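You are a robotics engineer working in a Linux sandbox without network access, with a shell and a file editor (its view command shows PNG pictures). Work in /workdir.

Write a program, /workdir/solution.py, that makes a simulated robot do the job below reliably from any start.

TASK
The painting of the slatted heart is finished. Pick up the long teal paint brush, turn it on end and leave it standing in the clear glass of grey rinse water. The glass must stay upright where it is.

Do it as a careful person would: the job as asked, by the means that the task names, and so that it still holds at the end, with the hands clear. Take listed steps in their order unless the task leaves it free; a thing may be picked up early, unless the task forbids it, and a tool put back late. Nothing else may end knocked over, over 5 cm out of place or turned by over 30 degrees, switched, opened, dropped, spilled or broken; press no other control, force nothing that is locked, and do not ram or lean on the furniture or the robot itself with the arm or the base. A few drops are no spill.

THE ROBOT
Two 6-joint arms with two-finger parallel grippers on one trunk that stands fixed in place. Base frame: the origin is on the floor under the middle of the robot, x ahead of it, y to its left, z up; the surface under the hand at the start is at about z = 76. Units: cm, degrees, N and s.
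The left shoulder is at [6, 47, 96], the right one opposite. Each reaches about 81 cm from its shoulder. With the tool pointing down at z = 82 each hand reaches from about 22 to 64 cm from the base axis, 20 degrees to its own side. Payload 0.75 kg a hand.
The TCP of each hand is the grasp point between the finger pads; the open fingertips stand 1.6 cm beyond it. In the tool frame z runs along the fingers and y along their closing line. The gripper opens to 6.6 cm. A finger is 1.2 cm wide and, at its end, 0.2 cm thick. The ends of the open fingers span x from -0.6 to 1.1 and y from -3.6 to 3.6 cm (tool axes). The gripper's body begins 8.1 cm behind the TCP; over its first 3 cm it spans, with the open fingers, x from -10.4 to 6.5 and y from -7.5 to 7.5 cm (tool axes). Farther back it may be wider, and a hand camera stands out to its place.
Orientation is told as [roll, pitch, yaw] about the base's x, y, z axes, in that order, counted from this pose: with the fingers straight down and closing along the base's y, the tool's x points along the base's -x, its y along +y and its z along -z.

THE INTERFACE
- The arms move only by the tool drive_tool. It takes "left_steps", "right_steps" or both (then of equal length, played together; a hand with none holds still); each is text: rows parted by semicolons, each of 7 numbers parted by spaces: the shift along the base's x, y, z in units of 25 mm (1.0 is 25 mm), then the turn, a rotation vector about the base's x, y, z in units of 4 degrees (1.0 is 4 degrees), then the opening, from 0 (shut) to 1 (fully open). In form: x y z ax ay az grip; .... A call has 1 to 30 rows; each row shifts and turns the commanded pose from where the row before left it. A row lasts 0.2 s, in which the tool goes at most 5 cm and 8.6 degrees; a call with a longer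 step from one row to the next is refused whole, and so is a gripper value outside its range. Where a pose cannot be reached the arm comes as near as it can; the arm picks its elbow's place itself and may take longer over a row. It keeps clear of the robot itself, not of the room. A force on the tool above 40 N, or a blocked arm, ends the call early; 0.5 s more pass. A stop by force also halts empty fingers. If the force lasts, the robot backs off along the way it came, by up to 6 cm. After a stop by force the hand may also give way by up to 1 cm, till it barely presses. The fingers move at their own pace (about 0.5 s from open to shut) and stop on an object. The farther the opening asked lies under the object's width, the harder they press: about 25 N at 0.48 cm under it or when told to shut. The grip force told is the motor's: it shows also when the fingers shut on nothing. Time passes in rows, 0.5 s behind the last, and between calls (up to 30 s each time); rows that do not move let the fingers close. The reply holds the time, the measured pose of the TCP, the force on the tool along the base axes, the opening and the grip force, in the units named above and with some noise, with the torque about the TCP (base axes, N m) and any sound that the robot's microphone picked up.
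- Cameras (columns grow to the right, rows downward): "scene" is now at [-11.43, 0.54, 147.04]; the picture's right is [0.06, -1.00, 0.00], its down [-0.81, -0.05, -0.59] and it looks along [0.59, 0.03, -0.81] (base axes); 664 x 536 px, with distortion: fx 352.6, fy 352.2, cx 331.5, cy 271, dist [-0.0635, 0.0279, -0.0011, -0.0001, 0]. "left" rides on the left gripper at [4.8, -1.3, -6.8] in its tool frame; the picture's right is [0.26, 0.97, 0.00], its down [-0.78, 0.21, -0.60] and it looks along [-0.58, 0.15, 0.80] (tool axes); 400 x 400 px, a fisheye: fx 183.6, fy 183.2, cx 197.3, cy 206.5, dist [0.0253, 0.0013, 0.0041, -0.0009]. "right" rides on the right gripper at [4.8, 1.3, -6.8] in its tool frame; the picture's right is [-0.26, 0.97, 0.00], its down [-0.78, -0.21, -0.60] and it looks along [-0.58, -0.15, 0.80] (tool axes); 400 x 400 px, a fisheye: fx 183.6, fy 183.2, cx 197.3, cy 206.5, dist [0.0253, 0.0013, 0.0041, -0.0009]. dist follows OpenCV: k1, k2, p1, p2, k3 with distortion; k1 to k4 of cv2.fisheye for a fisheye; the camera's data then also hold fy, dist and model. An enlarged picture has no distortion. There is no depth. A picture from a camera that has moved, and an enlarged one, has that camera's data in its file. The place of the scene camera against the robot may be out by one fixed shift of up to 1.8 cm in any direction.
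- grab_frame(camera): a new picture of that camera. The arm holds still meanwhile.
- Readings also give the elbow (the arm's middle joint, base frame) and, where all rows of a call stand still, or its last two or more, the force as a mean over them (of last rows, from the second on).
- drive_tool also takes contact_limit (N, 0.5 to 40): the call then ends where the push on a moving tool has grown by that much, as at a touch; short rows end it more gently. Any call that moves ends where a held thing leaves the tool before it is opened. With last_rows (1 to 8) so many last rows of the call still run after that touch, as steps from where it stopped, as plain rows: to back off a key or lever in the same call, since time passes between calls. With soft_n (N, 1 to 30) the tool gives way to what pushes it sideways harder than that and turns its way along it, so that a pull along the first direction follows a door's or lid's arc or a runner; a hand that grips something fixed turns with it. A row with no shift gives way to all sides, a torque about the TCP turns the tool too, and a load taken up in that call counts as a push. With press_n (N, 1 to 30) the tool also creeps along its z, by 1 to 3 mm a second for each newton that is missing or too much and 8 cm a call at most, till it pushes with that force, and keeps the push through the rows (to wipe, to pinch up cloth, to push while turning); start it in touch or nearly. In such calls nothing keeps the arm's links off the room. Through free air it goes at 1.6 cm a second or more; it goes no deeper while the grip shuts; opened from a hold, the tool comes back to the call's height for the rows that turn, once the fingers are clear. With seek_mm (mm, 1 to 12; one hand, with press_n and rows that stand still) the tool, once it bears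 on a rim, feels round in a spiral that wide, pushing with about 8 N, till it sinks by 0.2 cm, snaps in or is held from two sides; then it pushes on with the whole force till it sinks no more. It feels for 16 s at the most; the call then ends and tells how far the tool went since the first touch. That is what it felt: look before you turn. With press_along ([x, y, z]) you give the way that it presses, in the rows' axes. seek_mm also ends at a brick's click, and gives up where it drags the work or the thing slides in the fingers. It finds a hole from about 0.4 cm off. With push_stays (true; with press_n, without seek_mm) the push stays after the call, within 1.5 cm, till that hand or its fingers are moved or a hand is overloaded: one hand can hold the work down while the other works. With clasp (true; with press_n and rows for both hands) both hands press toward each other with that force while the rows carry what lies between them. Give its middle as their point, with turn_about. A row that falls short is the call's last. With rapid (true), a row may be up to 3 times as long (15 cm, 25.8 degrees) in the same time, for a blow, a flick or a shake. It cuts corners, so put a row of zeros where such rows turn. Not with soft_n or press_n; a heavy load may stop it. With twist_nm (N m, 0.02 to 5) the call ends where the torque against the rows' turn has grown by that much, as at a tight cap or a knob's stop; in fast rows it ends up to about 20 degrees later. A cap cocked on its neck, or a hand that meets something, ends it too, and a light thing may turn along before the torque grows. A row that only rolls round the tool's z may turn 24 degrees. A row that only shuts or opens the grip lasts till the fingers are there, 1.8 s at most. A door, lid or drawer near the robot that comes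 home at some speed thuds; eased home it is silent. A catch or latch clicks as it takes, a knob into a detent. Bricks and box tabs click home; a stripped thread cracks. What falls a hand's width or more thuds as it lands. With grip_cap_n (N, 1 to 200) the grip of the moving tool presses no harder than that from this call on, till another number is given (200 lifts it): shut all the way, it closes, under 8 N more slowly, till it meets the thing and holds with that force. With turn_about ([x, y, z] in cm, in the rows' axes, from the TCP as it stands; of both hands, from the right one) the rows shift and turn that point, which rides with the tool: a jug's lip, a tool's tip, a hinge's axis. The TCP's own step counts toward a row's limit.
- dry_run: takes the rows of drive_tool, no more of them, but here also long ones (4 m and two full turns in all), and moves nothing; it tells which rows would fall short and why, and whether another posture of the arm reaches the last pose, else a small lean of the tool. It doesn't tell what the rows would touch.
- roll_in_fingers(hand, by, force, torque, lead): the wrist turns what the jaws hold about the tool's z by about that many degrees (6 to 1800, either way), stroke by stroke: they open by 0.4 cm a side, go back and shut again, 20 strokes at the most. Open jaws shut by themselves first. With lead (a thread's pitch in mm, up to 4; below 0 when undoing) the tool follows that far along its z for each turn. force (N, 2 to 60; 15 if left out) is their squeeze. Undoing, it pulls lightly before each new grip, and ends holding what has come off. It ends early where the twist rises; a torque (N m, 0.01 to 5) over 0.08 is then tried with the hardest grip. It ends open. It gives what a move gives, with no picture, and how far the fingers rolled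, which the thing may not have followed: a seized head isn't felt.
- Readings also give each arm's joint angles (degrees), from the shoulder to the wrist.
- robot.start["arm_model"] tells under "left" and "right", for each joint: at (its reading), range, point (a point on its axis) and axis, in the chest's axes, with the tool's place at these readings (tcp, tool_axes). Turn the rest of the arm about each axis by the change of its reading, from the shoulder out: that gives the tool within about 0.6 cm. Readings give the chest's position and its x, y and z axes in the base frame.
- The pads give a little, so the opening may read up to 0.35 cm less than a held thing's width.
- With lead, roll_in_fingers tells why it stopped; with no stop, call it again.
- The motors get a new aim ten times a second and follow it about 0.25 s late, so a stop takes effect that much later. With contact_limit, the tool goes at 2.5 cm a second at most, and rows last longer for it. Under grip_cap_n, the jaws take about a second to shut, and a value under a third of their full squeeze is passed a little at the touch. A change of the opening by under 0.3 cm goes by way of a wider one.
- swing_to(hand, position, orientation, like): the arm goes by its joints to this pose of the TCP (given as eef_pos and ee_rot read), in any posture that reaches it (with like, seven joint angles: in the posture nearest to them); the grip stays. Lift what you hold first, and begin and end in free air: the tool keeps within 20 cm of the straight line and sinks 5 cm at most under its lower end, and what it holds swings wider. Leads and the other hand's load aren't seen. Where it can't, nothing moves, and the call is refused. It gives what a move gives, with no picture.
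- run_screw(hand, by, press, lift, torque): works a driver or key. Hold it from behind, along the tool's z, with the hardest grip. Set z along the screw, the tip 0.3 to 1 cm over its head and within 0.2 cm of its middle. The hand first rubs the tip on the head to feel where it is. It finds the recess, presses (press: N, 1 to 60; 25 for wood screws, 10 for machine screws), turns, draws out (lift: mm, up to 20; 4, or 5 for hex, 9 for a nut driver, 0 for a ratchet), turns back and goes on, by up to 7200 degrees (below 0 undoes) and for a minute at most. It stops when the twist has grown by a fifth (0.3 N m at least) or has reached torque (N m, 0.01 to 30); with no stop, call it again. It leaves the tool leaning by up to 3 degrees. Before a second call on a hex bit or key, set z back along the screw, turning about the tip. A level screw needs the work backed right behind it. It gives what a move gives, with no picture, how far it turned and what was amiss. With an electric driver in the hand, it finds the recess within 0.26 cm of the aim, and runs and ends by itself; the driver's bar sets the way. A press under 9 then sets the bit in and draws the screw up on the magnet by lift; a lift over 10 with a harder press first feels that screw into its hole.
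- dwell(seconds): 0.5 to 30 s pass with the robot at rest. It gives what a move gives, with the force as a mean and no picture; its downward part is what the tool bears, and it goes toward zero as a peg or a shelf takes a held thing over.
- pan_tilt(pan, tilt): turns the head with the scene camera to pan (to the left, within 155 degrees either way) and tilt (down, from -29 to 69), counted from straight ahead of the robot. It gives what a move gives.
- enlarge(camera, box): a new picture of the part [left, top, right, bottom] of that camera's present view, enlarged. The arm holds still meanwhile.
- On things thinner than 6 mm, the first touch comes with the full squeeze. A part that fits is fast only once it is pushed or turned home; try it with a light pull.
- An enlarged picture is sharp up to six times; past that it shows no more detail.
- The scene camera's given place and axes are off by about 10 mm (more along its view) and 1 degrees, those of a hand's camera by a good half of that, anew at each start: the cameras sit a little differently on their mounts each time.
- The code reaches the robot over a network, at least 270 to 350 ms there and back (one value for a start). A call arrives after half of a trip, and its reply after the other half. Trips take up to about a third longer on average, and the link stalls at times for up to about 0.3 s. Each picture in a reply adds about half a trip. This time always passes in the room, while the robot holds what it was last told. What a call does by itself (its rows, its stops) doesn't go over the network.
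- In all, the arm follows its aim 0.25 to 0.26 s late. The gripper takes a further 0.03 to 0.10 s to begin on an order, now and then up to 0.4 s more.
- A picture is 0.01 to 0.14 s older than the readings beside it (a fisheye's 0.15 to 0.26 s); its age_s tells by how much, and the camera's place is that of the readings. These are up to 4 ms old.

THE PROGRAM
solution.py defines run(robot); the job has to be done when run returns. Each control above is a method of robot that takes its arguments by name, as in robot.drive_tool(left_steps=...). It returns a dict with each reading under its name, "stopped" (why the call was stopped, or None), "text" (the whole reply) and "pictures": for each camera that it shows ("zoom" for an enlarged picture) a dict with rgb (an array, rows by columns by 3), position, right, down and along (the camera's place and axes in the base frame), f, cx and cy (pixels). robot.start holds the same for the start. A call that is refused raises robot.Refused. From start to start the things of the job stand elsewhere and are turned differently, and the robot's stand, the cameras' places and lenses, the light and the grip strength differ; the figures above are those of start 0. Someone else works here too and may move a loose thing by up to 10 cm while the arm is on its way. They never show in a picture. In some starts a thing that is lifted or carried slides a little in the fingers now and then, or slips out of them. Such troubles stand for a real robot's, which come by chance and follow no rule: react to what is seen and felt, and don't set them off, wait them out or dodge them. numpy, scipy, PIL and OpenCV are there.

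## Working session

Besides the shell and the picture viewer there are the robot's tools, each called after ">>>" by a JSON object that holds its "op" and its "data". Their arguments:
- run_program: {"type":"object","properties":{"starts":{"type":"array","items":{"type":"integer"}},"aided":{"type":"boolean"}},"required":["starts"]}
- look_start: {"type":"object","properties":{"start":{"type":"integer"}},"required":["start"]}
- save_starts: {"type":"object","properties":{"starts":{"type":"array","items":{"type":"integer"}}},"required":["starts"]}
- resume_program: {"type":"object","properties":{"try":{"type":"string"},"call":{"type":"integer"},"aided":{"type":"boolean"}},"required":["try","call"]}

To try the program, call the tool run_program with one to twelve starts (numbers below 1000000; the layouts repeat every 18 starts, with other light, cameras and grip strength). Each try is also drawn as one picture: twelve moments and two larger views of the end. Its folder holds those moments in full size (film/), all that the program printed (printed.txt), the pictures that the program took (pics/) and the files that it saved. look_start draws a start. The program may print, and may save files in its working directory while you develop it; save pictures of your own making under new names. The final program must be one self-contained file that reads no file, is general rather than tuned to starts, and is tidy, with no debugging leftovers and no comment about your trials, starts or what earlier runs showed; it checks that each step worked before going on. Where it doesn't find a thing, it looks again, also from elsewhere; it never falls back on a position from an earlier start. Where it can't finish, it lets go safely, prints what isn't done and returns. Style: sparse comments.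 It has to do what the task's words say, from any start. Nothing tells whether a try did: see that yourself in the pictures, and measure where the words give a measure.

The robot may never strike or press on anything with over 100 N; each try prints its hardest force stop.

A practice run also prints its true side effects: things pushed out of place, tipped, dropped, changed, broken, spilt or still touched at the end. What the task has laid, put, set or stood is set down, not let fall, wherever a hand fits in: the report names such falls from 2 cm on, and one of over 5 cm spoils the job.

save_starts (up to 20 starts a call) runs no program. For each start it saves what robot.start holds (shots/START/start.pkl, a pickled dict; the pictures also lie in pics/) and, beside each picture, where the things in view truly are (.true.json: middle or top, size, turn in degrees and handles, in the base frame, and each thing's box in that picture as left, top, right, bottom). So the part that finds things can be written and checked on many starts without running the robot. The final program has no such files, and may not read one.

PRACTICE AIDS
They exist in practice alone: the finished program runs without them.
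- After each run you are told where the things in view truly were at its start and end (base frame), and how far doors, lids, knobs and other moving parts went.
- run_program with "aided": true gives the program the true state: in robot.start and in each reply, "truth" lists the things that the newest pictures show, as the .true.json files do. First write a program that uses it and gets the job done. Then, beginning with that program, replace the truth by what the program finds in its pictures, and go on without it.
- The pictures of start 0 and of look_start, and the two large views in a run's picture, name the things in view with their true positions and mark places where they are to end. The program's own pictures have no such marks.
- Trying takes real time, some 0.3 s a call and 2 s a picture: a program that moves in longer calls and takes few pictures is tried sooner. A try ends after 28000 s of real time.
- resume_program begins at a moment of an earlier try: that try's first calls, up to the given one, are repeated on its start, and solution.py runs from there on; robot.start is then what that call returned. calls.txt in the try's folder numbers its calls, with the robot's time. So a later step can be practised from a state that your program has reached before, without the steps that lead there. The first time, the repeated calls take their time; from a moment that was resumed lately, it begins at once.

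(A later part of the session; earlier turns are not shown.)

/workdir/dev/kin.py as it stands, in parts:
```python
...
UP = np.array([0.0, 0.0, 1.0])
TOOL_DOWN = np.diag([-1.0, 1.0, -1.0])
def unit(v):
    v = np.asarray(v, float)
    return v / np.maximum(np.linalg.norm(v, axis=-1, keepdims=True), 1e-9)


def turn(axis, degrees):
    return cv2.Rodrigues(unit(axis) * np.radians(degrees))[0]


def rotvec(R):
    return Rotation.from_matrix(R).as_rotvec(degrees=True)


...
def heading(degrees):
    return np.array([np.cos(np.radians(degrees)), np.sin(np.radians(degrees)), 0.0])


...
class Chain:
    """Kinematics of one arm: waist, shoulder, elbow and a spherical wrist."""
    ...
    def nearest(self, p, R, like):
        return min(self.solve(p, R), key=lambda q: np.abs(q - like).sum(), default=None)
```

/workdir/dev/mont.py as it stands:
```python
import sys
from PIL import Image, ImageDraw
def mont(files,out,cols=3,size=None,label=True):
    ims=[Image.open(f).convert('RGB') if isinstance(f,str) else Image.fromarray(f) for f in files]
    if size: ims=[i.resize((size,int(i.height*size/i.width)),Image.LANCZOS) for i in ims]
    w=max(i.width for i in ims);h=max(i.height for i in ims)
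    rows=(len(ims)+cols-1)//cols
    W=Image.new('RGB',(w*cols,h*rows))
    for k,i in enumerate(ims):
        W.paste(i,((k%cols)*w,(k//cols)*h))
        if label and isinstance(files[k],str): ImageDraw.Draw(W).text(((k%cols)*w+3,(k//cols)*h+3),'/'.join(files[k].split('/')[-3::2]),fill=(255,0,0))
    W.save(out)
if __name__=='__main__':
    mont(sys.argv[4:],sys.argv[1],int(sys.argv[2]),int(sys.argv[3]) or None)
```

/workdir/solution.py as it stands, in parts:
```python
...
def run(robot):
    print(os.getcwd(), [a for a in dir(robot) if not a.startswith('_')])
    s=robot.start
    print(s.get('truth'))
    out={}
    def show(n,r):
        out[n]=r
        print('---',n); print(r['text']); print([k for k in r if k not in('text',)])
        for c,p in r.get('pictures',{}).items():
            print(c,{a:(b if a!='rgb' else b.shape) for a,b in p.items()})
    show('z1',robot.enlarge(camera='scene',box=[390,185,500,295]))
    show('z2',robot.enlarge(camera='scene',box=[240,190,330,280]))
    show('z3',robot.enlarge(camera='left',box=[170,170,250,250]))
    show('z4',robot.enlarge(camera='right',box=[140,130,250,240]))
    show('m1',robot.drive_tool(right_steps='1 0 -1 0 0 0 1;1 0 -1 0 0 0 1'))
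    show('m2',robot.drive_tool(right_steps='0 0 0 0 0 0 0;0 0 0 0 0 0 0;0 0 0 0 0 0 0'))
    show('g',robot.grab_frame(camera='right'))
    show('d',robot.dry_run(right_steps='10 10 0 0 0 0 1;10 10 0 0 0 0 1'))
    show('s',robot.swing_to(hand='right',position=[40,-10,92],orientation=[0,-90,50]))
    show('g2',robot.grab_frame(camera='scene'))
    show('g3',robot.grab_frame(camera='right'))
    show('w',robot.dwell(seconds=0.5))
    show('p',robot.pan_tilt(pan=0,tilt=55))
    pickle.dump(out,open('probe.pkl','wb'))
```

```bash
cd /workdir; cat > dev/exp1.py <<'EOF'

import pickle
class X:
    def __init__(s,robot):
        s.robot=robot; s.r=robot.start; s.log=[]
        s.ch={h:Chain(s.r['arm_model'][h],np.array(s.r['chest position']),s.r['chest axes']) for h in('left','right')}
        s.aim={h:s.pose(h) for h in s.ch}; s.grip={h:1.0 for h in s.ch}
    def pose(s,h):
        return np.array(s.r[h+'_eef_pos']),Rotation.from_euler('xyz',s.r[h+'_ee_rot'],degrees=True).as_matrix()@TOOL_DOWN
    def q(s,h): return np.array(s.r[h+'_joint angles'])[Chain.MOVING]
    def rep(s,h,tag):
        p,R=s.pose(h)
        print(f"{s.r['time']:.1f} {tag} {h} p",p.round(2),'err',(p-s.aim[h][0]).round(2),rotvec(R@s.aim[h][1].T).round(1),'F',s.r.get(h+'_mean force',s.r[h+'_ft_force']),'w',s.r[h+'_grip_width'],s.r[h+'_grip_force'],'q',s.q(h),s.r['stopped'])
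    def glide(s,h,p,R=None,grip=None,v=2.0,w=6,tag='',hold=0,**kw):
        p0,R0=s.aim[h]
        if R is None: R=R0
        if grip is not None: s.grip[h]=grip
        d=np.array(p)-p0; rv=rotvec(R@R0.T)
        n=int(max(1,np.ceil(np.linalg.norm(d)/v),np.ceil(np.linalg.norm(rv)/w)))
        row=' '.join(f'{x:.4f}' for x in [*(d/n/2.5),*(rv/n/4),s.grip[h]])
        s.r=s.robot.drive_tool(**{h+'_steps':';'.join([row]*n+[f'0 0 0 0 0 0 {s.grip[h]}']*hold)},**kw)
        s.aim[h]=(np.array(p,float),R); s.rep(h,tag)
        if s.r['stopped']: s.aim[h]=s.pose(h)
    def swing(s,h,p,R,tag=''):
        q=s.ch[h].nearest(np.array(p,float),R,s.q(h))
        s.r=s.robot.swing_to(hand=h,position=list(map(float,p)),orientation=Rotation.from_matrix(R@TOOL_DOWN).as_euler('xyz',degrees=True).tolist(),like=np.insert(q,2,0).tolist())
        s.aim[h]=(np.array(p,float),R); s.rep(h,tag)
    def pic(s,cam,at=None,rad=14,tag=''):
        r=s.robot.grab_frame(camera=cam); P=r['pictures'][cam]
        s.log.append((tag,cam,P,r['truth'],{k:v for k,v in s.r.items() if k!='pictures'}))
        print('   pic',tag,cam,[(t['name'],t['centre'],t['yaw'],t['tilt'],t['foot_top_z']) for t in r['truth'] if t['name'] in('teal flat brush','rinse glass')])
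        if at is not None:
            d=np.array([P['right'],P['down'],P['along']])@(at-P['position'])
            if P['model']=='fisheye':
                th=np.arctan2(np.hypot(*d[:2]),d[2]); uv=unit(d[:2])*th*P['f']
            else: uv=d[:2]/d[2]*P['f']
            uv+=[P['cx'],P['cy']]; k=rad/np.linalg.norm(d)*P['f']
            z=s.robot.enlarge(camera=cam,box=[int(uv[0]-k),int(uv[1]-k),int(uv[0]+k),int(uv[1]+k)])
            s.log.append((tag,cam+'_zoom',z['pictures']['zoom'],z['truth'],{k:v for k,v in s.r.items() if k!='pictures'}))
        return r['truth']
def frame(x,z):
    z=unit(z); x=unit(x-z*(x@z)); return np.column_stack([x,np.cross(z,x),z])
def run(robot):
    s=X(robot)
    try: go(s)
    finally: pickle.dump(s.log,open('log.pkl','wb'))
def go(s):
    T={t['name']:t for t in s.r['truth']}
    B=np.array(T['teal flat brush']['centre']); u=heading(T['teal flat brush']['yaw']); G=np.array(T['rinse glass']['centre']); G[2]=76
    h='right'
    R=frame(u,-UP); g=B-4*u; g[2]=77.6
    s.swing(h,g+UP*14,R,'over'); s.pic(h,tag='over')
    s.glide(h,g+UP*4,grip=0.55,tag='low'); s.pic(h,tag='low'); s.pic('scene',g,12,'low')
    s.glide(h,g+UP*1.5,tag='d',hold=2)
    for z in (1.0,0.6,0.3,0,-0.3,-0.6,-0.9,-1.2):
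        s.glide(h,g+UP*z,tag=f'z{z}',hold=3,v=0.3)
        if s.r[h+'_mean force'][2]>18: break
    s.pic(h,tag='touch'); s.pic('scene',g,8,'touch')
    s.glide(h,s.aim[h][0]+UP*0.3,tag='ease',hold=3)
    s.glide(h,s.aim[h][0],grip=0,hold=4,tag='shut')
    s.pic(h,tag='shut')
    s.glide(h,g+UP*6,tag='lift',v=1); s.pic(h,tag='lift'); s.pic('scene',g+UP*6+4*u,14,'lift')
    s.glide(h,g+UP*24,tag='lift2')
    # viewer
    cam=G+np.array([0,30,24]); look=unit(G+UP*20-cam)
    side=unit(np.cross(look,UP)); z=turn(side,-36)@look
    Rv=frame(-look,z)
    s.swing('left',cam-Rv@np.array([4.8,-1.3,-6.8]),Rv,'viewer')
    out=unit((G-s.ch[h].shoulder)*[1,1,0])
    Rh=frame(-UP,out)
    s.swing(h,G-out*14+UP*28,Rh,'upright'); s.pic('scene',G-out*14+UP*24,16,'upright')
    s.glide(h,G-out*1.2+UP*27.5,tag='above'); s.pic('scene',G+UP*17,19,'above'); s.pic('left',G+UP*17,19,'above'); s.pic(h,tag='above')
    s.glide(h,G-out*1.2+UP*22,tag='in',v=1)
    Rl=turn(out,15)@Rh
    tip=G+UP*2
    s.glide(h,tip-Rl@np.array([16,0,1.2]),Rl,tag='lean',v=0.7,w=2); s.pic('scene',G+UP*12,15,'lean'); s.pic('left',G+UP*12,15,'lean')
    for k in (0.25,0.5,1):
        s.glide(h,s.aim[h][0],grip=k,hold=3,tag='open'); s.pic('scene',G+UP*12,15,'open')
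    s.glide(h,s.aim[h][0]-out*10,tag='back',v=1); s.pic('scene',G+UP*12,15,'back'); s.pic('left',G+UP*12,15,'back')
EOF
cat dev/kin.py dev/exp1.py > solution.py
```

```text
(no output)
```

>>> {"op": "run_program", "data": {"starts": [12], "aided": true}}

```text
start 12: the program ran to its end; ended at 59 s after 54 calls; force stops 1, the hardest at 40 N; side effects: none; picture: runs/003_start12/film.png
truly, at the start (base frame, cm): teal flat brush middle [44.1, -11.5, 76.4], turned 90.0 degrees; rinse glass middle [41.7, 11.1, 80.6], turned -150.0 degrees; pine plaque middle [58.0, 22.0, 76.6], turned -90.0 degrees; small wooden heart middle [52.9, 36.0, 76.3], turned -80.0 degrees; fine brush middle [59.9, 9.0, 76.4], turned -2.0 degrees
truly, at the end (base frame, cm): teal flat brush middle [43.4, -12.0, 76.4], turned 89.0 degrees; rinse glass middle [41.7, 11.1, 80.6], turned -150.0 degrees; small wooden heart middle [52.9, 36.0, 76.3], turned -80.0 degrees; fine brush middle [59.9, 9.0, 76.4], turned -2.0 degrees; pine plaque middle [58.0, 22.0, 76.6], turned -90.0 degrees; wooden star middle [59.3, 42.6, 76.3], turned -70.0 degrees; wide brush middle [61.0, 4.6, 76.5], turned 2.0 degrees; wooden tag middle [66.0, 37.0, 76.3], turned -102.0 degrees; sanding block middle [70.0, 20.0, 77.4], turned -85.0 degrees; paint-clogged sandpaper middle [73.5, 43.5, 76.0]; white paint lid middle [73.4, -10.3, 76.6], turned -90.0 degrees; slatted wooden heart middle [67.9, -26.8, 76.4], turned 154.0 degrees; red paint lid middle [78.4, -6.9, 76.6], turned -90.0 degrees
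 [-0.9  0.5  0.1] F [-8.7, -13.9, 2.4] w 0.01 16.1 q [ 58.6  32.2  88.7   0.2 -29.8  -0.2] None
   pic above scene [('teal flat brush', [43.4, -12.0, 76.4], 89.0, 20, [75.4, 77.5]), ('rinse glass', [41.7, 11.1, 80.6], -150.0, 0, [76.0, 85.2])]
   pic above left [('teal flat brush', [43.4, -12.0, 76.4], 89.0, 20, [75.4, 77.5]), ('rinse glass', [41.7, 11.1, 80.6], -150.0, 0, [76.0, 85.2])]
   pic above right [('teal flat brush', [43.4, -12.0, 76.4], 89.0, 20, [75.4, 77.5]), ('rinse glass', [41.7, 11.1, 80.6], -150.0, 0, [76.0, 85.2])]
40.2 in right p [40.98 10.22 97.44] err [-0.09  0.14 -0.56] [-0.8  0.2 -0. ] F [1.3, 2.7, 6.9] w 0.01 16.5 q [ 58.6  38.2  89.1   0.4 -36.6  -0.5] None
42.9 lean right p [44.35  7.85 92.39] err [-0.25 -0.06 -1.06] [-1.5  0.7  0.3] F [-7.4, -7.8, 6.2] w 0.01 16.9 q [ 53.5  43.9  89.2  -7.9 -41.6  20.5] None
   pic lean scene [('teal flat brush', [43.4, -12.0, 76.4], 89.0, 20, [75.4, 77.5]), ('rinse glass', [41.7, 11.1, 80.6], -150.0, 0, [76.0, 85.2])]
   pic lean left [('teal flat brush', [43.4, -12.0, 76.4], 89.0, 20, [75.4, 77.5]), ('rinse glass', [41.7, 11.1, 80.6], -150.0, 0, [76.0, 85.2])]
47.7 open right p [44.38  7.85 92.39] err [-0.22 -0.06 -1.06] [-1.5  0.7  0.3] F [1.31, 2.37, -0.06] w 1.6 0.1 q [ 53.5  43.9  89.2  -7.9 -41.7  20.5] None
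   pic open scene [('teal flat brush', [43.4, -12.0, 76.4], 89.0, 20, [75.4, 77.5]), ('rinse glass', [41.7, 11.1, 80.6], -150.0, 0, [76.0, 85.2])]
50.5 open right p [44.38  7.85 92.4 ] err [-0.22 -0.06 -1.05] [-1.5  0.7  0.3] F [-1.06, -1.99, 0.46] w 3.29 0.0 q [ 53.5  43.9  89.1  -7.9 -41.7  20.5] None
   pic open scene [('teal flat brush', [43.4, -12.0, 76.4], 89.0, 20, [75.4, 77.5]), ('rinse glass', [41.7, 11.1, 80.6], -150.0, 0, [76.0, 85.2])]
53.3 open right p [44.38  7.85 92.41] err [-0.22 -0.06 -1.04] [-1.5  0.7  0.3] F [1.03, 1.67, -0.05] w 6.61 0.1 q [ 53.5  43.9  89.1  -7.9 -41.7  20.5] None
   pic open scene [('teal flat brush', [43.4, -12.0, 76.4], 89.0, 20, [75.4, 77.5]), ('rinse glass', [41.7, 11.1, 80.6], -150.0, 0, [76.0, 85.2])]
57.4 back right p [39.29 -0.47 90.93] err [-0.08  0.14 -2.52] [-2.2  2.  -0.1] F [6.7, 10.9, -9.9] w 6.61 0.0 q [ 52.3  34.  114.6  -7.4 -55.9  19.3] None
   pic back scene [('teal flat brush', [43.4, -12.0, 76.4], 89.0, 20, [75.4, 77.5]), ('rinse glass', [41.7, 11.1, 80.6], -150.0, 0, [76.0, 85.2])]
   pic back left [('teal flat brush', [43.4, -12.0, 76.4], 89.0, 20, [75.4, 77.5]), ('rinse glass', [41.7, 11.1, 80.6], -150.0, 0, [76.0, 85.2])]
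```

```bash
cd /workdir; cat runs/003_start12/printed.txt | cut -c1-260 | head -40; ls runs/003_start12/pics/*.png | wc -l; python3 dev/mont.py /tmp/a.png 5 400 $(ls runs/003_start12/pics/*.png | sed -n 4,28p)
```

```text
1.9 over right p [ 43.9  -15.48  91.37] err [-0.2   0.02 -0.23] [-0.3  0.3  0.4] F [1.7, 0.7, 5.5] w 6.58 0.0 q [ 39.7  30.6  73.8   0.   76.1 129.3] None
   pic over right [('teal flat brush', [44.1, -11.5, 76.4], 90.0, 1, [75.7, 77.2]), ('rinse glass', [41.7, 11.1, 80.6], -150.0, 0, [76.0, 85.2])]
4.2 low right p [ 43.97 -15.45  81.41] err [-0.13  0.05 -0.19] [-0.3  0.3 -0. ] F [3.3, 3.2, 4.4] w 3.61 0.1 q [ 39.7  38.2  80.7   0.   61.5 129.7] None
   pic low right [('teal flat brush', [44.1, -11.5, 76.4], 90.0, 1, [75.7, 77.2]), ('rinse glass', [41.7, 11.1, 80.6], -150.0, 0, [76.0, 85.2])]
   pic low scene [('teal flat brush', [44.1, -11.5, 76.4], 90.0, 1, [75.7, 77.2]), ('rinse glass', [41.7, 11.1, 80.6], -150.0, 0, [76.0, 85.2])]
7.3 d right p [ 44.01 -15.47  78.89] err [-0.09  0.03 -0.21] [-0.3  0.3 -0.1] F [2.62, 3.17, 5.09] w 3.61 0.1 q [ 39.7  40.8  81.3   0.   58.3 129.7] None
9.2 z1.0 right p [ 43.99 -15.55  78.25] err [-0.11 -0.05 -0.35] [-0.3  0.3 -0.1] F [2.58, 3.23, 4.89] w 3.61 0.0 q [ 39.6  41.4  81.7   0.   57.4 129.7] None
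11.0 z0.6 right p [ 43.96 -15.57  77.83] err [-0.14 -0.07 -0.37] [-0.3  0.3 -0.1] F [1.64, 1.77, 4.9] w 3.61 0.1 q [ 39.6  41.8  81.7   0.   56.9 129.7] None
12.6 z0.3 right p [ 43.99 -15.58  77.71] err [-0.11 -0.08 -0.19] [-0.3  0.3 -0.1] F [4.78, 3.43, 8.82] w 3.6 0.1 q [ 39.6  41.9  81.8   0.   56.7 129.7] None
14.2 z0 right p [ 44.02 -15.58  77.7 ] err [-0.08 -0.08  0.1 ] [-0.2  0.2 -0.1] F [2.05, 1.59, 13.62] w 3.65 1.0 q [ 39.6  41.9  81.8   0.   56.5 129.7] None
15.9 z-0.3 right p [ 44.04 -15.58  77.7 ] err [-0.06 -0.08  0.4 ] [-0.2  0.2 -0.1] F [-0.21, -0.64, 16.47] w 3.73 2.4 q [ 39.6  41.9  81.8   0.   56.5 129.7] None
17.6 z-0.6 right p [ 44.04 -15.58  77.7 ] err [-0.06 -0.08  0.7 ] [-0.2  0.1 -0. ] F [-2.66, -2.99, 19.99] w 3.73 3.4 q [ 39.6  41.9  81.9   0.   56.4 129.5] None
   pic touch right [('teal flat brush', [44.1, -11.5, 76.4], 90.0, 1, [75.7, 77.2]), ('rinse glass', [41.7, 11.1, 80.6], -150.0, 0, [76.0, 85.2])]
   pic touch scene [('teal flat brush', [44.1, -11.5, 76.4], 90.0, 1, [75.7, 77.2]), ('rinse glass', [41.7, 11.1, 80.6], -150.0, 0, [76.0, 85.2])]
20.6 ease right p [ 44.04 -15.58  77.7 ] err [-0.06 -0.08  0.4 ] [-0.1  0.1 -0. ] F [-6.15, -4.76, 16.45] w 3.76 2.8 q [ 39.6  41.9  81.9   0.   56.4 129.5] None
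21.6 shut right p [ 43.73 -15.43  77.69] err [-0.37  0.07  0.39] [-0.3  0.5  0.4] F [-8.03, -5.75, 16.42] w 2.31 0.0 q [ 39.9  41.9  82.    0.2  56.7 129.3] stopped in row 1 (right hand): the force on the tool passed its limit at 40 N (the readings are from af
   pic shut right [('teal flat brush', [43.8, -11.3, 76.4], 88.0, 33, [75.3, 77.6]), ('rinse glass', [41.7, 11.1, 80.6], -150.0, 0, [76.0, 85.2])]
24.1 lift right p [ 43.68 -15.68  82.1 ] err [-0.42 -0.18 -1.5 ] [-1.   1.2 -0.1] F [-2.6, -0.5, -8.7] w 0.01 16.3 q [3.970e+01 3.800e+01 7.960e+01 1.000e-01 6.460e+01 1.292e+02] None
   pic lift right [('teal flat brush', [43.4, -12.0, 76.4], 89.0, 20, [75.4, 77.5]), ('rinse glass', [41.7, 11.1, 80.6], -150.0, 0, [76.0, 85.2])]
   pic lift scene [('teal flat brush', [43.4, -12.0, 76.4], 89.0, 20, [75.4, 77.5]), ('rinse glass', [41.7, 11.1, 80.6], -150.0, 0, [76.0, 85.2])]
26.4 lift2 right p [ 43.83 -15.62  82.61] err [ -0.27  -0.12 -18.99] [-0.8  1.  -0.1] F [5.1, 4.3, 1.5] w 0.01 16.9 q [3.960e+01 3.760e+01 7.920e+01 1.000e-01 6.500e+01 1.292e+02] stopped in row 1 (right hand): the held thing left the tool; the commanded pose 
29.6 viewer left p [42.95 32.87 98.71] err [-0.05  0.   -0.08] [ 0.4  0.5 -0.2] F [2.7, 0.4, 6.9] w 6.59 0.1 q [  -0.3    7.4  106.9   48.3   74.  -108. ] None
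solution.py:142: UserWarning: Gimbal lock detected. Setting third angle to zero since it is not possible to uniquely determine all angles.
  try: go(s)
32.6 upright right p [ 34.61  -0.64 101.85] err [ 0.24  0.19 -2.15] [-2.   1.3 -0. ] F [9.1, 12.0, -3.8] w 0.01 16.6 q [ 58.3  14.  120.3   0.  -41.8   0. ] None
   pic upright scene [('teal flat brush', [43.4, -12.0, 76.4], 89.0, 20, [75.4, 77.5]), ('rinse glass', [41.7, 11.1, 80.6], -150.0, 0, [76.0, 85.2])]
35.8 above right p [ 40.76   9.95 102.46] err [-0.31 -0.13 -1.04] [-0.9  0.5  0.1] F [-8.7, -13.9, 2.4] w 0.01 16.1 q [ 58.6  32.2  88.7   0.2 -29.8  -0.2] None
   pic above scene [('teal flat brush', [43.4, -12.0, 76.4], 89.0, 20, [75.4, 77.5]), ('rinse glass', [41.7, 11.1, 80.6], -150.0, 0, [76.0, 85.2])]
   pic above left [('teal flat brush', [43.4, -12.0, 76.4], 89.0, 20, [75.4, 77.5]), ('rinse glass', [41.7, 11.1, 80.6], -150.0, 0, [76.0, 85.2])]
   pic above right [('teal flat brush', [43.4, -12.0, 76.4], 89.0, 20, [75.4, 77.5]), ('rinse glass', [41.7, 11.1, 80.6], -150.0, 0, [76.0, 85.2])]
40.2 in right p [40.98 10.22 97.44] err [-0.09  0.14 -0.56] [-0.8  0.2 -0. ] F [1.3, 2.7, 6.9] w 0.01 16.5 q [ 58.6  38.2  89.1   0.4 -36.6  -0.5] None
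42.9 lean right p [44.35  7.85 92.39] err [-0.25 -0.06 -1.06] [-1.5  0.7  0.3] F [-7.4, -7.8, 6.2] w 0.01 16.9 q [ 53.5  43.9  89.2  -7.9 -41.6  20.5] None
   pic lean scene [('teal flat brush', [43.4, -12.0, 76.4], 89.0, 20, [75.4, 77.5]), ('rinse glass', [41.7, 11.1, 80.6], -150.0, 0, [76.0, 85.2])]
   pic lean left [('teal flat brush', [43.4, -12.0, 76.4], 89.0, 20, [75.4, 77.5]), ('rinse glass', [41.7, 11.1, 80.6], -150.0, 0, [76.0, 85.2])]
47.7 open right p [44.38  7.85 92.39] err [-0.22 -0.06 -1.06] [-1.5  0.7  0.3] F [1.31, 2.37, -0.06] w 1.6 0.1 q [ 53.5  43.9  89.2  -7.9 -41.7  20.5] None
   pic open scene [('teal flat brush', [43.4, -12.0, 76.4], 89.0, 20, [75.4, 77.5]), ('rinse glass', [41.7, 11.1, 80.6], -150.0, 0, [76.0, 85.2])]
50.5 open right p [44.38  7.85 92.4 ] err [-0.22 -0.06 -1.05] [-1.5  0.7  0.3] F [-1.06, -1.99, 0.46] w 3.29 0.0 q [ 53.5  43.9  89.1  -7.9 -41.7  20.5] None
   pic open scene [('teal flat brush', [43.4, -12.0, 76.4], 89.0, 20, [75.4, 77.5]), ('rinse glass', [41.7, 11.1, 80.6], -150.0, 0, [76.0, 85.2])]
53.3 open right p [44.38  7.85 92.41] err [-0.22 -0.06 -1.04] [-1.5  0.7  0.3] F [1.03, 1.67, -0.05] w 6.61 0.1 q [ 53.5  43.9  89.1  -7.9 -41.7  20.5] None
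   pic open scene [('teal flat brush', [43.4, -12.0, 76.4], 89.0, 20, [75.4, 77.5]), ('rinse glass', [41.7, 11.1, 80.6], -150.0, 0, [76.0, 85.2])]
35
```

View /tmp/a.png

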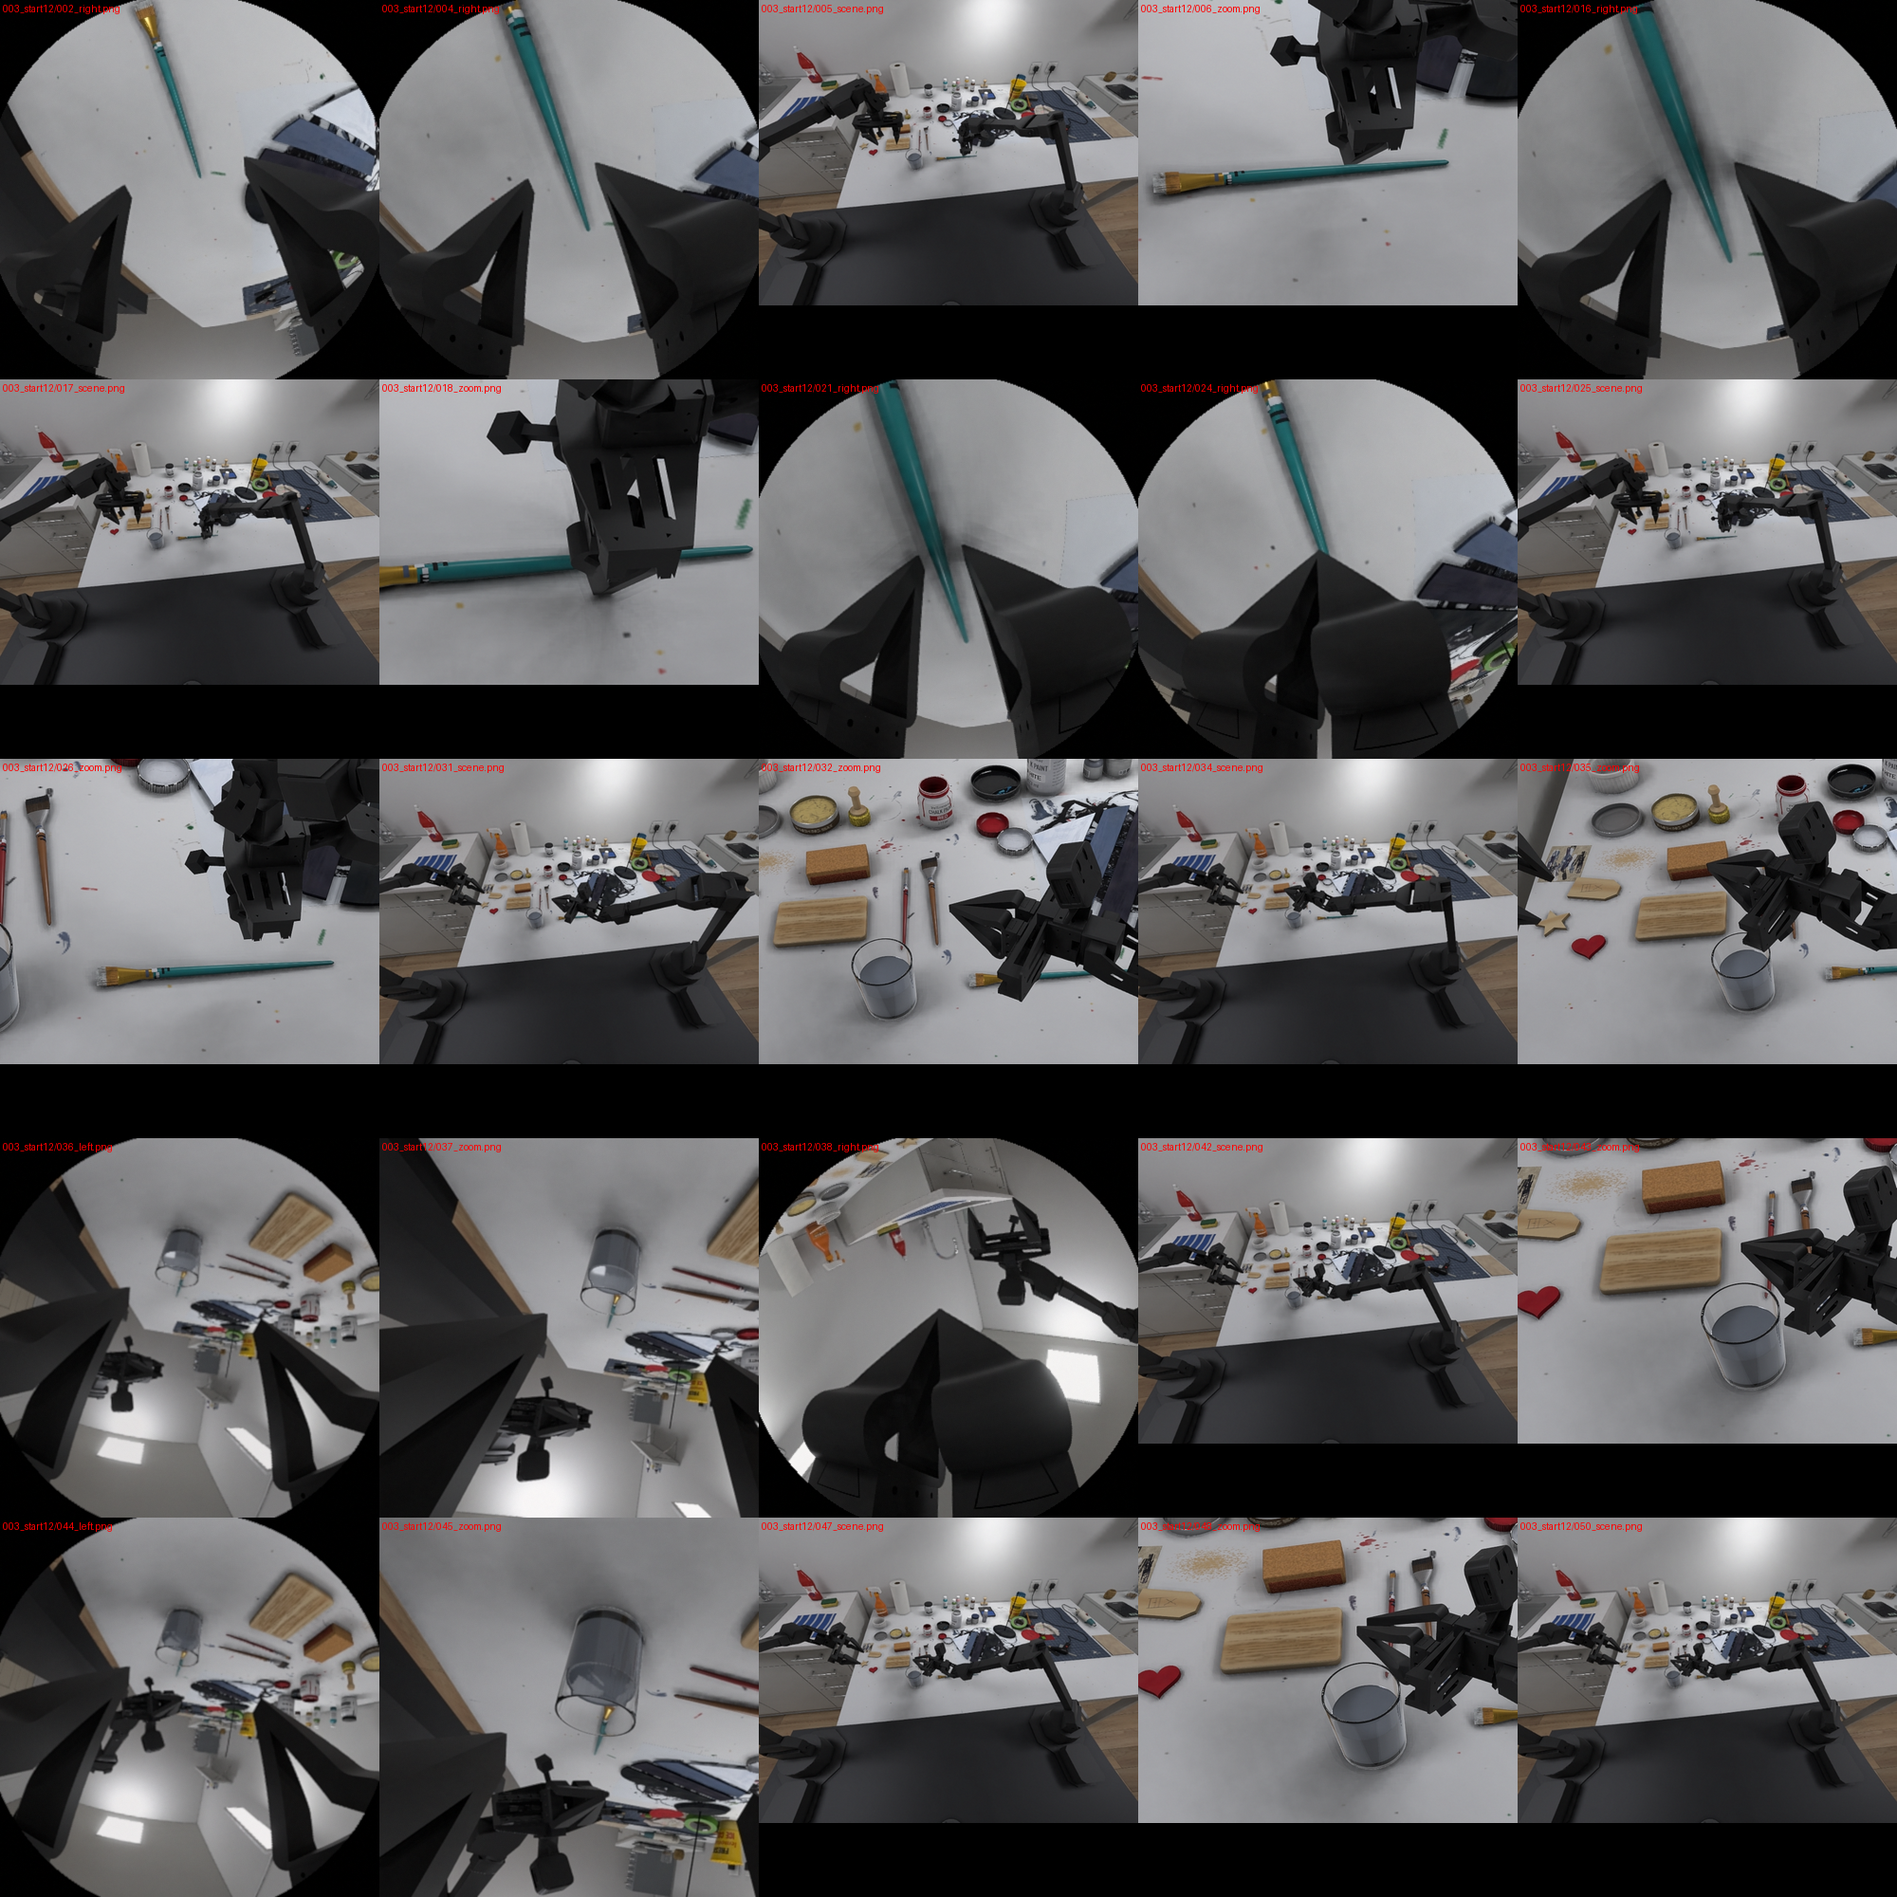

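```bash
cd /workdir; python3 - <<'EOF'
s=open('dev/exp1.py').read()
a=s.index("    s.swing(h,g+UP*14"); b=s.index("    # viewer")
s=s[:a]+'''    s.swing(h,g+UP*14,R,'over'); s.pic(h,tag='over')
    s.glide(h,g+UP*4,grip=0.5,tag='low')
    s.glide(h,g+UP*1.2,tag='d',hold=2)
    free=s.pose(h)[0][2]-s.aim[h][0][2]
    for k in range(8):
        z0=s.pose(h)[0][2]
        s.glide(h,s.aim[h][0]-UP*0.4,tag='step',hold=2,v=0.2)
        z=s.pose(h)[0][2]
        if z0-z<0.12 and z-s.aim[h][0][2]-free>0.3: break
    s.glide(h,np.r_[s.aim[h][0][:2],z-free+0.5],tag='ease',hold=2)
    s.glide(h,s.aim[h][0],grip=0,hold=2,tag='shut')
    s.pic(h,tag='shut')
    s.glide(h,g+UP*6,tag='lift',v=1); s.pic(h,tag='lift'); s.pic('scene',g+UP*6+4*u,14,'lift')
    s.glide(h,g+UP*24,tag='lift2')
'''+s[b:]
a=s.index("    s.glide(h,G-out*1.2+UP*27.5")
s=s[:a]+'''    Rl=turn(out,22)@Rh
    lean=unit((Rl@np.array([-1,0,0]))*[1,1,0])
    def tipnow():
        T={t['name']:t for t in s.pic('left',G+UP*14,14,'m')}
        p,R=s.pose(h); print('   centre in tool',(R.T@(np.array(T['teal flat brush']['centre'])-p)).round(2))
        return np.array(T['teal flat brush']['centre'])+R[:,0]*11.95
    s.glide(h,G+UP*13-Rl@np.array([16,0,1.2]),Rl,tag='above'); s.pic('scene',G+UP*17,17,'above'); s.pic(h,tag='above')
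    for goal in (G+UP*11,G+UP*6-lean*.6,G+UP*2.5-lean*1.2,G+UP*1.6-lean*1.2):
        t=tipnow(); print('   tip',(t-G).round(2))
        s.glide(h,s.aim[h][0]+goal-t,tag='in',v=0.7,hold=2)
    t=tipnow(); print('   tip',(t-G).round(2))
    s.pic('scene',G+UP*12,15,'lean')
    for k in (0.25,0.5,1):
        s.glide(h,s.aim[h][0],grip=k,hold=3,tag='open'); s.pic('scene',G+UP*12,15,'open')
    s.glide(h,s.aim[h][0]-out*10+UP*2,tag='back',v=1); s.pic('scene',G+UP*12,15,'back'); s.pic('left',G+UP*12,15,'back')
'''
open('dev/exp1.py','w').write(s)
EOF
cat dev/kin.py dev/exp1.py > solution.py
```

```text
(no output)
```

>>> {"op": "run_program", "data": {"starts": [12], "aided": true}}

```text
start 12: the program crashed; ended at 34 s after 26 calls; force stops 0; side effects: teal brush was dragged, not carried; picture: runs/004_start12/film.png
truly, at the start (base frame, cm): teal flat brush middle [44.1, -11.5, 76.4], turned 90.0 degrees; rinse glass middle [41.7, 11.1, 80.6], turned -150.0 degrees; pine plaque middle [58.0, 22.0, 76.6], turned -90.0 degrees; small wooden heart middle [52.9, 36.0, 76.3], turned -80.0 degrees; fine brush middle [59.9, 9.0, 76.4], turned -2.0 degrees
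truly, at the end (base frame, cm): teal flat brush middle [47.0, -20.3, 76.4], turned 88.0 degrees; rinse glass middle [41.7, 11.1, 80.6], turned -150.0 degrees; small wooden heart middle [52.9, 36.0, 76.3], turned -80.0 degrees; pine plaque middle [58.0, 22.0, 76.6], turned -90.0 degrees; wooden star middle [59.3, 42.6, 76.3], turned -70.0 degrees; fine brush middle [59.9, 9.0, 76.4], turned -2.0 degrees; wooden tag middle [66.0, 37.0, 76.3], turned -102.0 degrees; wide brush middle [61.0, 4.6, 76.5], turned 2.0 degrees; sanding block middle [70.0, 20.0, 77.4], turned -85.0 degrees; paint-clogged sandpaper middle [73.5, 43.5, 76.0]; white paint lid middle [73.4, -10.3, 76.6], turned -90.0 degrees; red paint jar middle [82.0, 3.0, 79.7], turned -70.0 degrees
.0, 31, [75.3, 77.6]), ('rinse glass', [41.7, 11.1, 80.6], -150.0, 0, [76.0, 85.2])]
21.3 lift2 right p [ 44.14 -15.5   99.15] err [ 0.04  0.   -2.45] [-1.7  2.  -0. ] F [-1.6, -0.2, -6.8] w 0.02 17.0 q [ 39.5  30.6  58.8   0.   93.2 129.5] None
24.4 viewer left p [42.93 32.88 98.71] err [-0.07  0.01 -0.08] [ 0.6  0.3 -0.5] F [3.6, -0.2, 7.0] w 6.59 0.0 q [  -0.3    7.5  106.8   48.2   74.1 -108.1] None
solution.py:142: UserWarning: Gimbal lock detected. Setting third angle to zero since it is not possible to uniquely determine all angles.
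  try: go(s)
28.1 upright right p [ 34.6   -0.66 101.91] err [ 0.23  0.17 -2.09] [-2.   1.7  0.1] F [8.7, 11.9, -4.9] w 0.02 16.4 q [ 58.3  13.9 120.3  -0.2 -41.6   0.5] None
   pic upright scene [('teal flat brush', [47.0, -20.3, 76.4], 88.0, 31, [75.3, 77.6]), ('rinse glass', [41.7, 11.1, 80.6], -150.0, 0, [76.0, 85.2])]
31.5 above right p [ 45.84   6.86 102.66] err [-0.34 -0.08 -1.17] [-0.8  0.5 -0. ] F [-11.1, -12.0, 0.7] w 0.02 16.5 q [ 51.4  32.6  87.6 -14.2 -29.9  34.1] None
   pic above scene [('teal flat brush', [47.0, -20.3, 76.4], 88.0, 31, [75.3, 77.6]), ('rinse glass', [41.7, 11.1, 80.6], -150.0, 0, [76.0, 85.2])]
   pic above right [('teal flat brush', [47.0, -20.3, 76.4], 88.0, 31, [75.3, 77.6]), ('rinse glass', [41.7, 11.1, 80.6], -150.0, 0, [76.0, 85.2])]
   pic m left [('teal flat brush', [47.0, -20.3, 76.4], 88.0, 31, [75.3, 77.6]), ('rinse glass', [41.7, 11.1, 80.6], -150.0, 0, [76.0, 85.2])]
   centre in tool [ 19.   -24.09 -22.07]
   tip [  1.39 -29.22 -10.68]
Traceback (most recent call last):
  File "solution.py", line 142, in run
    try: go(s)
         ~~^^^
  File "solution.py", line 180, in go
    s.glide(h,s.aim[h][0]+goal-t,tag='in',v=0.7,hold=2)
    ~~~~~~~^^^^^^^^^^^^^^^^^^^^^^^^^^^^^^^^^^^^^^^^^^^^
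  File "solution.py", line 118, in glide
    s.r=s.robot.drive_tool(**{h+'_steps':';'.join([row]*n+[f'0 0 0 0 0 0 {s.grip[h]}']*hold)},**kw)
        ~~~~~~~~~~~~~~~~~~^^^^^^^^^^^^^^^^^^^^^^^^^^^^^^^^^^^^^^^^^^^^^^^^^^^^^^^^^^^^^^^^^^^^^^^^^
Refused: the rows must be a list of 1 to 30 entries
```

```bash
cd /workdir; cat runs/004_start12/printed.txt | cut -c1-260 | head -18; python3 dev/mont.py /tmp/a.png 4 480 $(ls runs/004_start12/pics/*.png | sed -n 4,11p)
```

```text
1.8 over right p [ 43.95 -15.48  91.38] err [-0.15  0.02 -0.22] [-0.3  0.3  0.5] F [2.6, 1.4, 5.8] w 6.58 0.0 q [ 39.7  30.6  73.7   0.   76.  129.1] None
   pic over right [('teal flat brush', [44.1, -11.5, 76.4], 90.0, 1, [75.7, 77.2]), ('rinse glass', [41.7, 11.1, 80.6], -150.0, 0, [76.0, 85.2])]
4.2 low right p [ 43.99 -15.46  81.41] err [-0.11  0.04 -0.19] [-0.2  0.2  0.1] F [3.3, 3.2, 4.4] w 3.31 0.1 q [ 39.7  38.1  80.8   0.   61.3 129.5] None
5.8 d right p [ 43.98 -15.49  78.53] err [-0.12  0.01 -0.27] [-0.1  0.2  0.1] F [3.04, 2.88, 4.7] w 3.31 0.0 q [ 39.7  41.   81.7   0.   57.5 129.5] None
7.7 step right p [ 43.98 -15.55  78.07] err [-0.12 -0.05 -0.33] [-0.2  0.2  0.1] F [2.97, 3.12, 4.85] w 3.31 0.0 q [ 39.6  41.5  81.9   0.   56.9 129.5] None
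9.6 step right p [ 43.89 -15.64  77.7 ] err [-0.21 -0.14 -0.3 ] [-0.2  0.3  0.1] F [-0.53, 0.34, 6.25] w 3.31 0.1 q [ 39.6  41.7  82.2   0.   56.4 129.5] None
11.4 step right p [ 43.93 -15.64  77.69] err [-0.17 -0.14  0.09] [-0.2  0.2 -0. ] F [-4.2, -3.82, 11.77] w 3.34 1.5 q [ 39.6  41.7  82.2   0.   56.4 129.5] None
12.8 ease right p [ 43.89 -15.65  77.69] err [-0.21 -0.15 -0.77] [-0.3  0.3 -0. ] F [-0.06, -0.08, 3.25] w 3.3 0.3 q [ 39.6  41.8  82.2   0.   56.4 129.5] None
14.5 shut right p [ 43.86 -15.65  77.68] err [-0.24 -0.15 -0.78] [-0.3  0.4  0.1] F [-0.92, -0.69, 1.52] w 0.02 16.6 q [3.960e+01 4.180e+01 8.220e+01 1.000e-01 5.650e+01 1.295e+02] None
   pic shut right [('teal flat brush', [47.0, -20.3, 76.4], 88.0, 31, [75.3, 77.6]), ('rinse glass', [41.7, 11.1, 80.6], -150.0, 0, [76.0, 85.2])]
17.1 lift right p [ 43.29 -16.14  81.04] err [-0.81 -0.64 -2.56] [-1.8  2.2  0.1] F [-2.3, -1.3, -8.3] w 0.02 16.6 q [ 39.6  38.4  81.2   0.   63.2 129.5] None
   pic lift right [('teal flat brush', [47.0, -20.3, 76.4], 88.0, 31, [75.3, 77.6]), ('rinse glass', [41.7, 11.1, 80.6], -150.0, 0, [76.0, 85.2])]
   pic lift scene [('teal flat brush', [47.0, -20.3, 76.4], 88.0, 31, [75.3, 77.6]), ('rinse glass', [41.7, 11.1, 80.6], -150.0, 0, [76.0, 85.2])]
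21.3 lift2 right p [ 44.14 -15.5   99.15] err [ 0.04  0.   -2.45] [-1.7  2.  -0. ] F [-1.6, -0.2, -6.8] w 0.02 17.0 q [ 39.5  30.6  58.8   0.   93.2 129.5] None
24.4 viewer left p [42.93 32.88 98.71] err [-0.07  0.01 -0.08] [ 0.6  0.3 -0.5] F [3.6, -0.2, 7.0] w 6.59 0.0 q [  -0.3    7.5  106.8   48.2   74.1 -108.1] None
solution.py:142: UserWarning: Gimbal lock detected. Setting third angle to zero since it is not possible to uniquely determine all angles.
  try: go(s)
28.1 upright right p [ 34.6   -0.66 101.91] err [ 0.23  0.17 -2.09] [-2.   1.7  0.1] F [8.7, 11.9, -4.9] w 0.02 16.4 q [ 58.3  13.9 120.3  -0.2 -41.6   0.5] None
```

View /tmp/a.png

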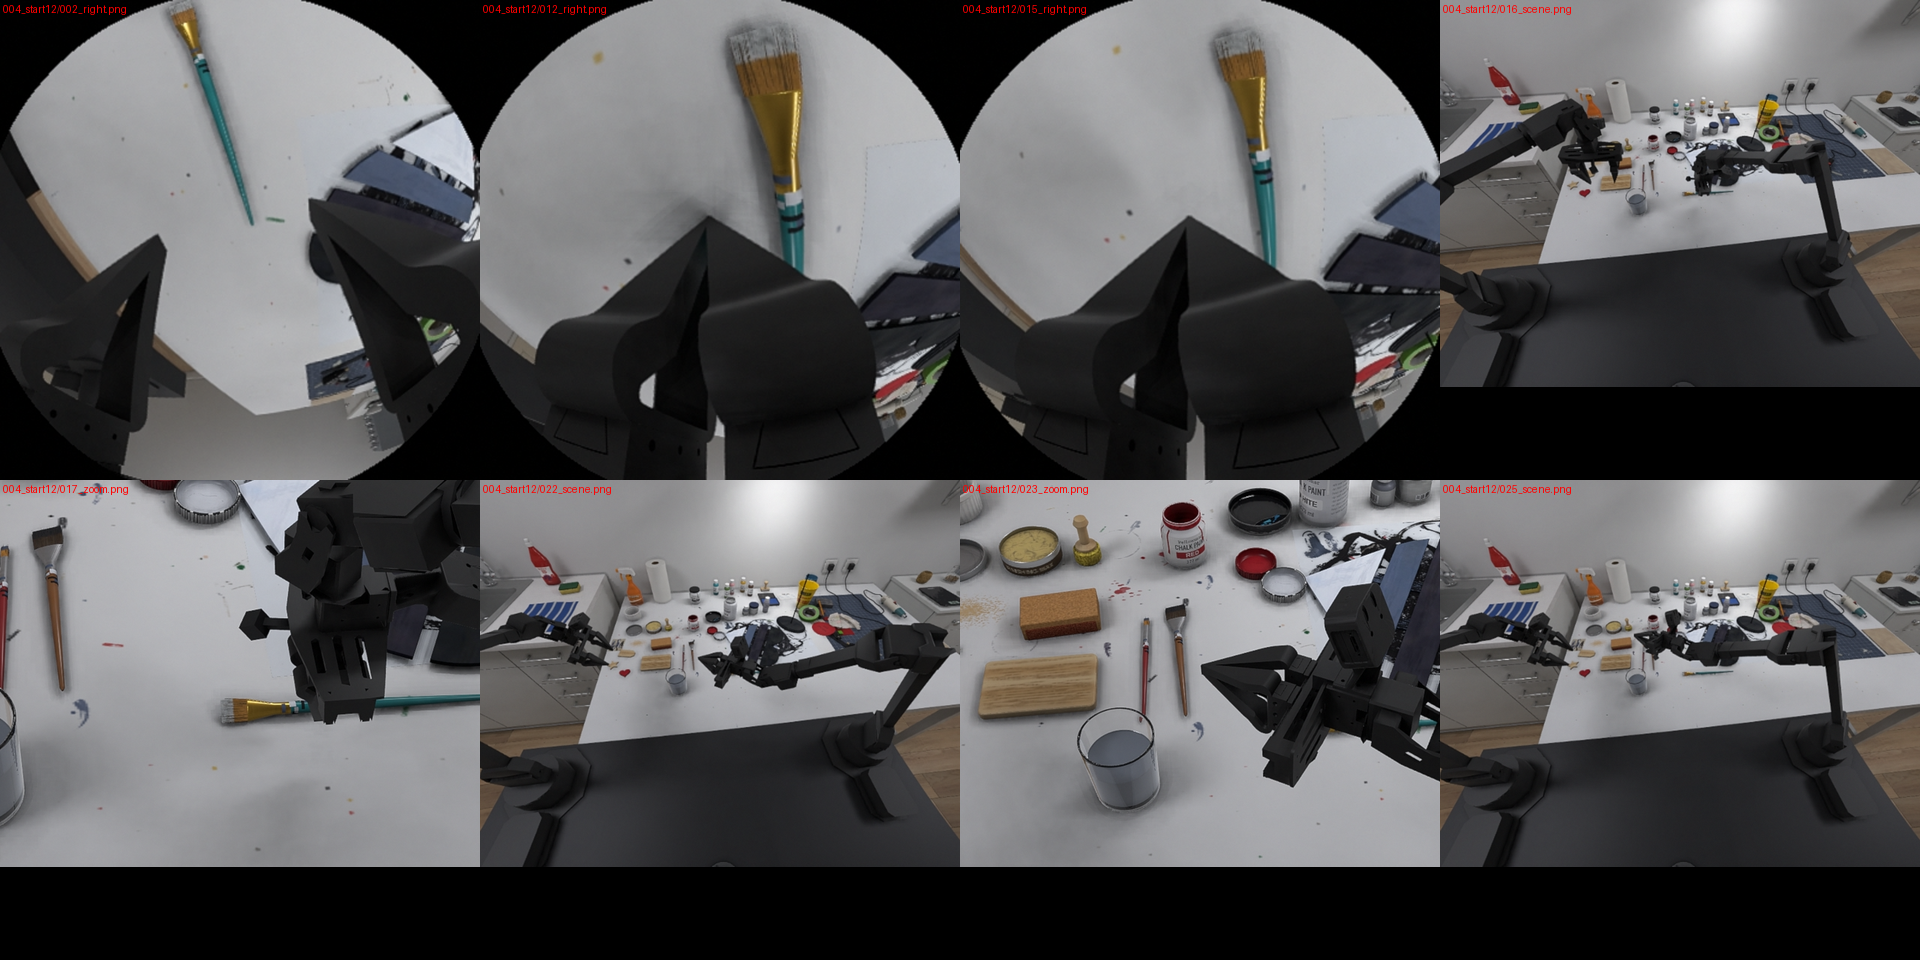

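```bash
cd /workdir; cat runs/004_start12/calls.txt | head -14; ls runs/004_start12/film; python3 - <<'EOF'
s=open('dev/exp1.py').read()
s=s.replace("    s.glide(h,s.aim[h][0],grip=0,hold=2,tag='shut')\n    s.pic(h,tag='shut')\n","""    s.pic(h,tag='eased')
    for k in (0.3,0.2,0.12,0.05,0):
        s.glide(h,s.aim[h][0],grip=k,hold=2,tag='shut'); s.pic(h,tag='shut')
""").replace("    # viewer","    if s.r[h+'_grip_width']<0.15: return\n    # viewer")
open('dev/exp1.py','w').write(s)
EOF
cat dev/kin.py dev/exp1.py > solution.py
```

```text
1 1.8 s swing_to
2 2.2 s grab_frame
3 4.2 s drive_tool
4 5.8 s drive_tool
5 7.7 s drive_tool
6 9.6 s drive_tool
7 11.4 s drive_tool
8 12.8 s drive_tool
9 14.5 s drive_tool
10 14.9 s grab_frame
11 17.1 s drive_tool
12 17.5 s grab_frame
13 18.0 s grab_frame
14 18.5 s enlarge
00_0s.png
01_6s.png
02_6s.png
03_12s.png
04_17s.png
05_18s.png
06_18s.png
07_25s.png
08_28s.png
09_32s.png
10_32s.png
11_34s.png
```

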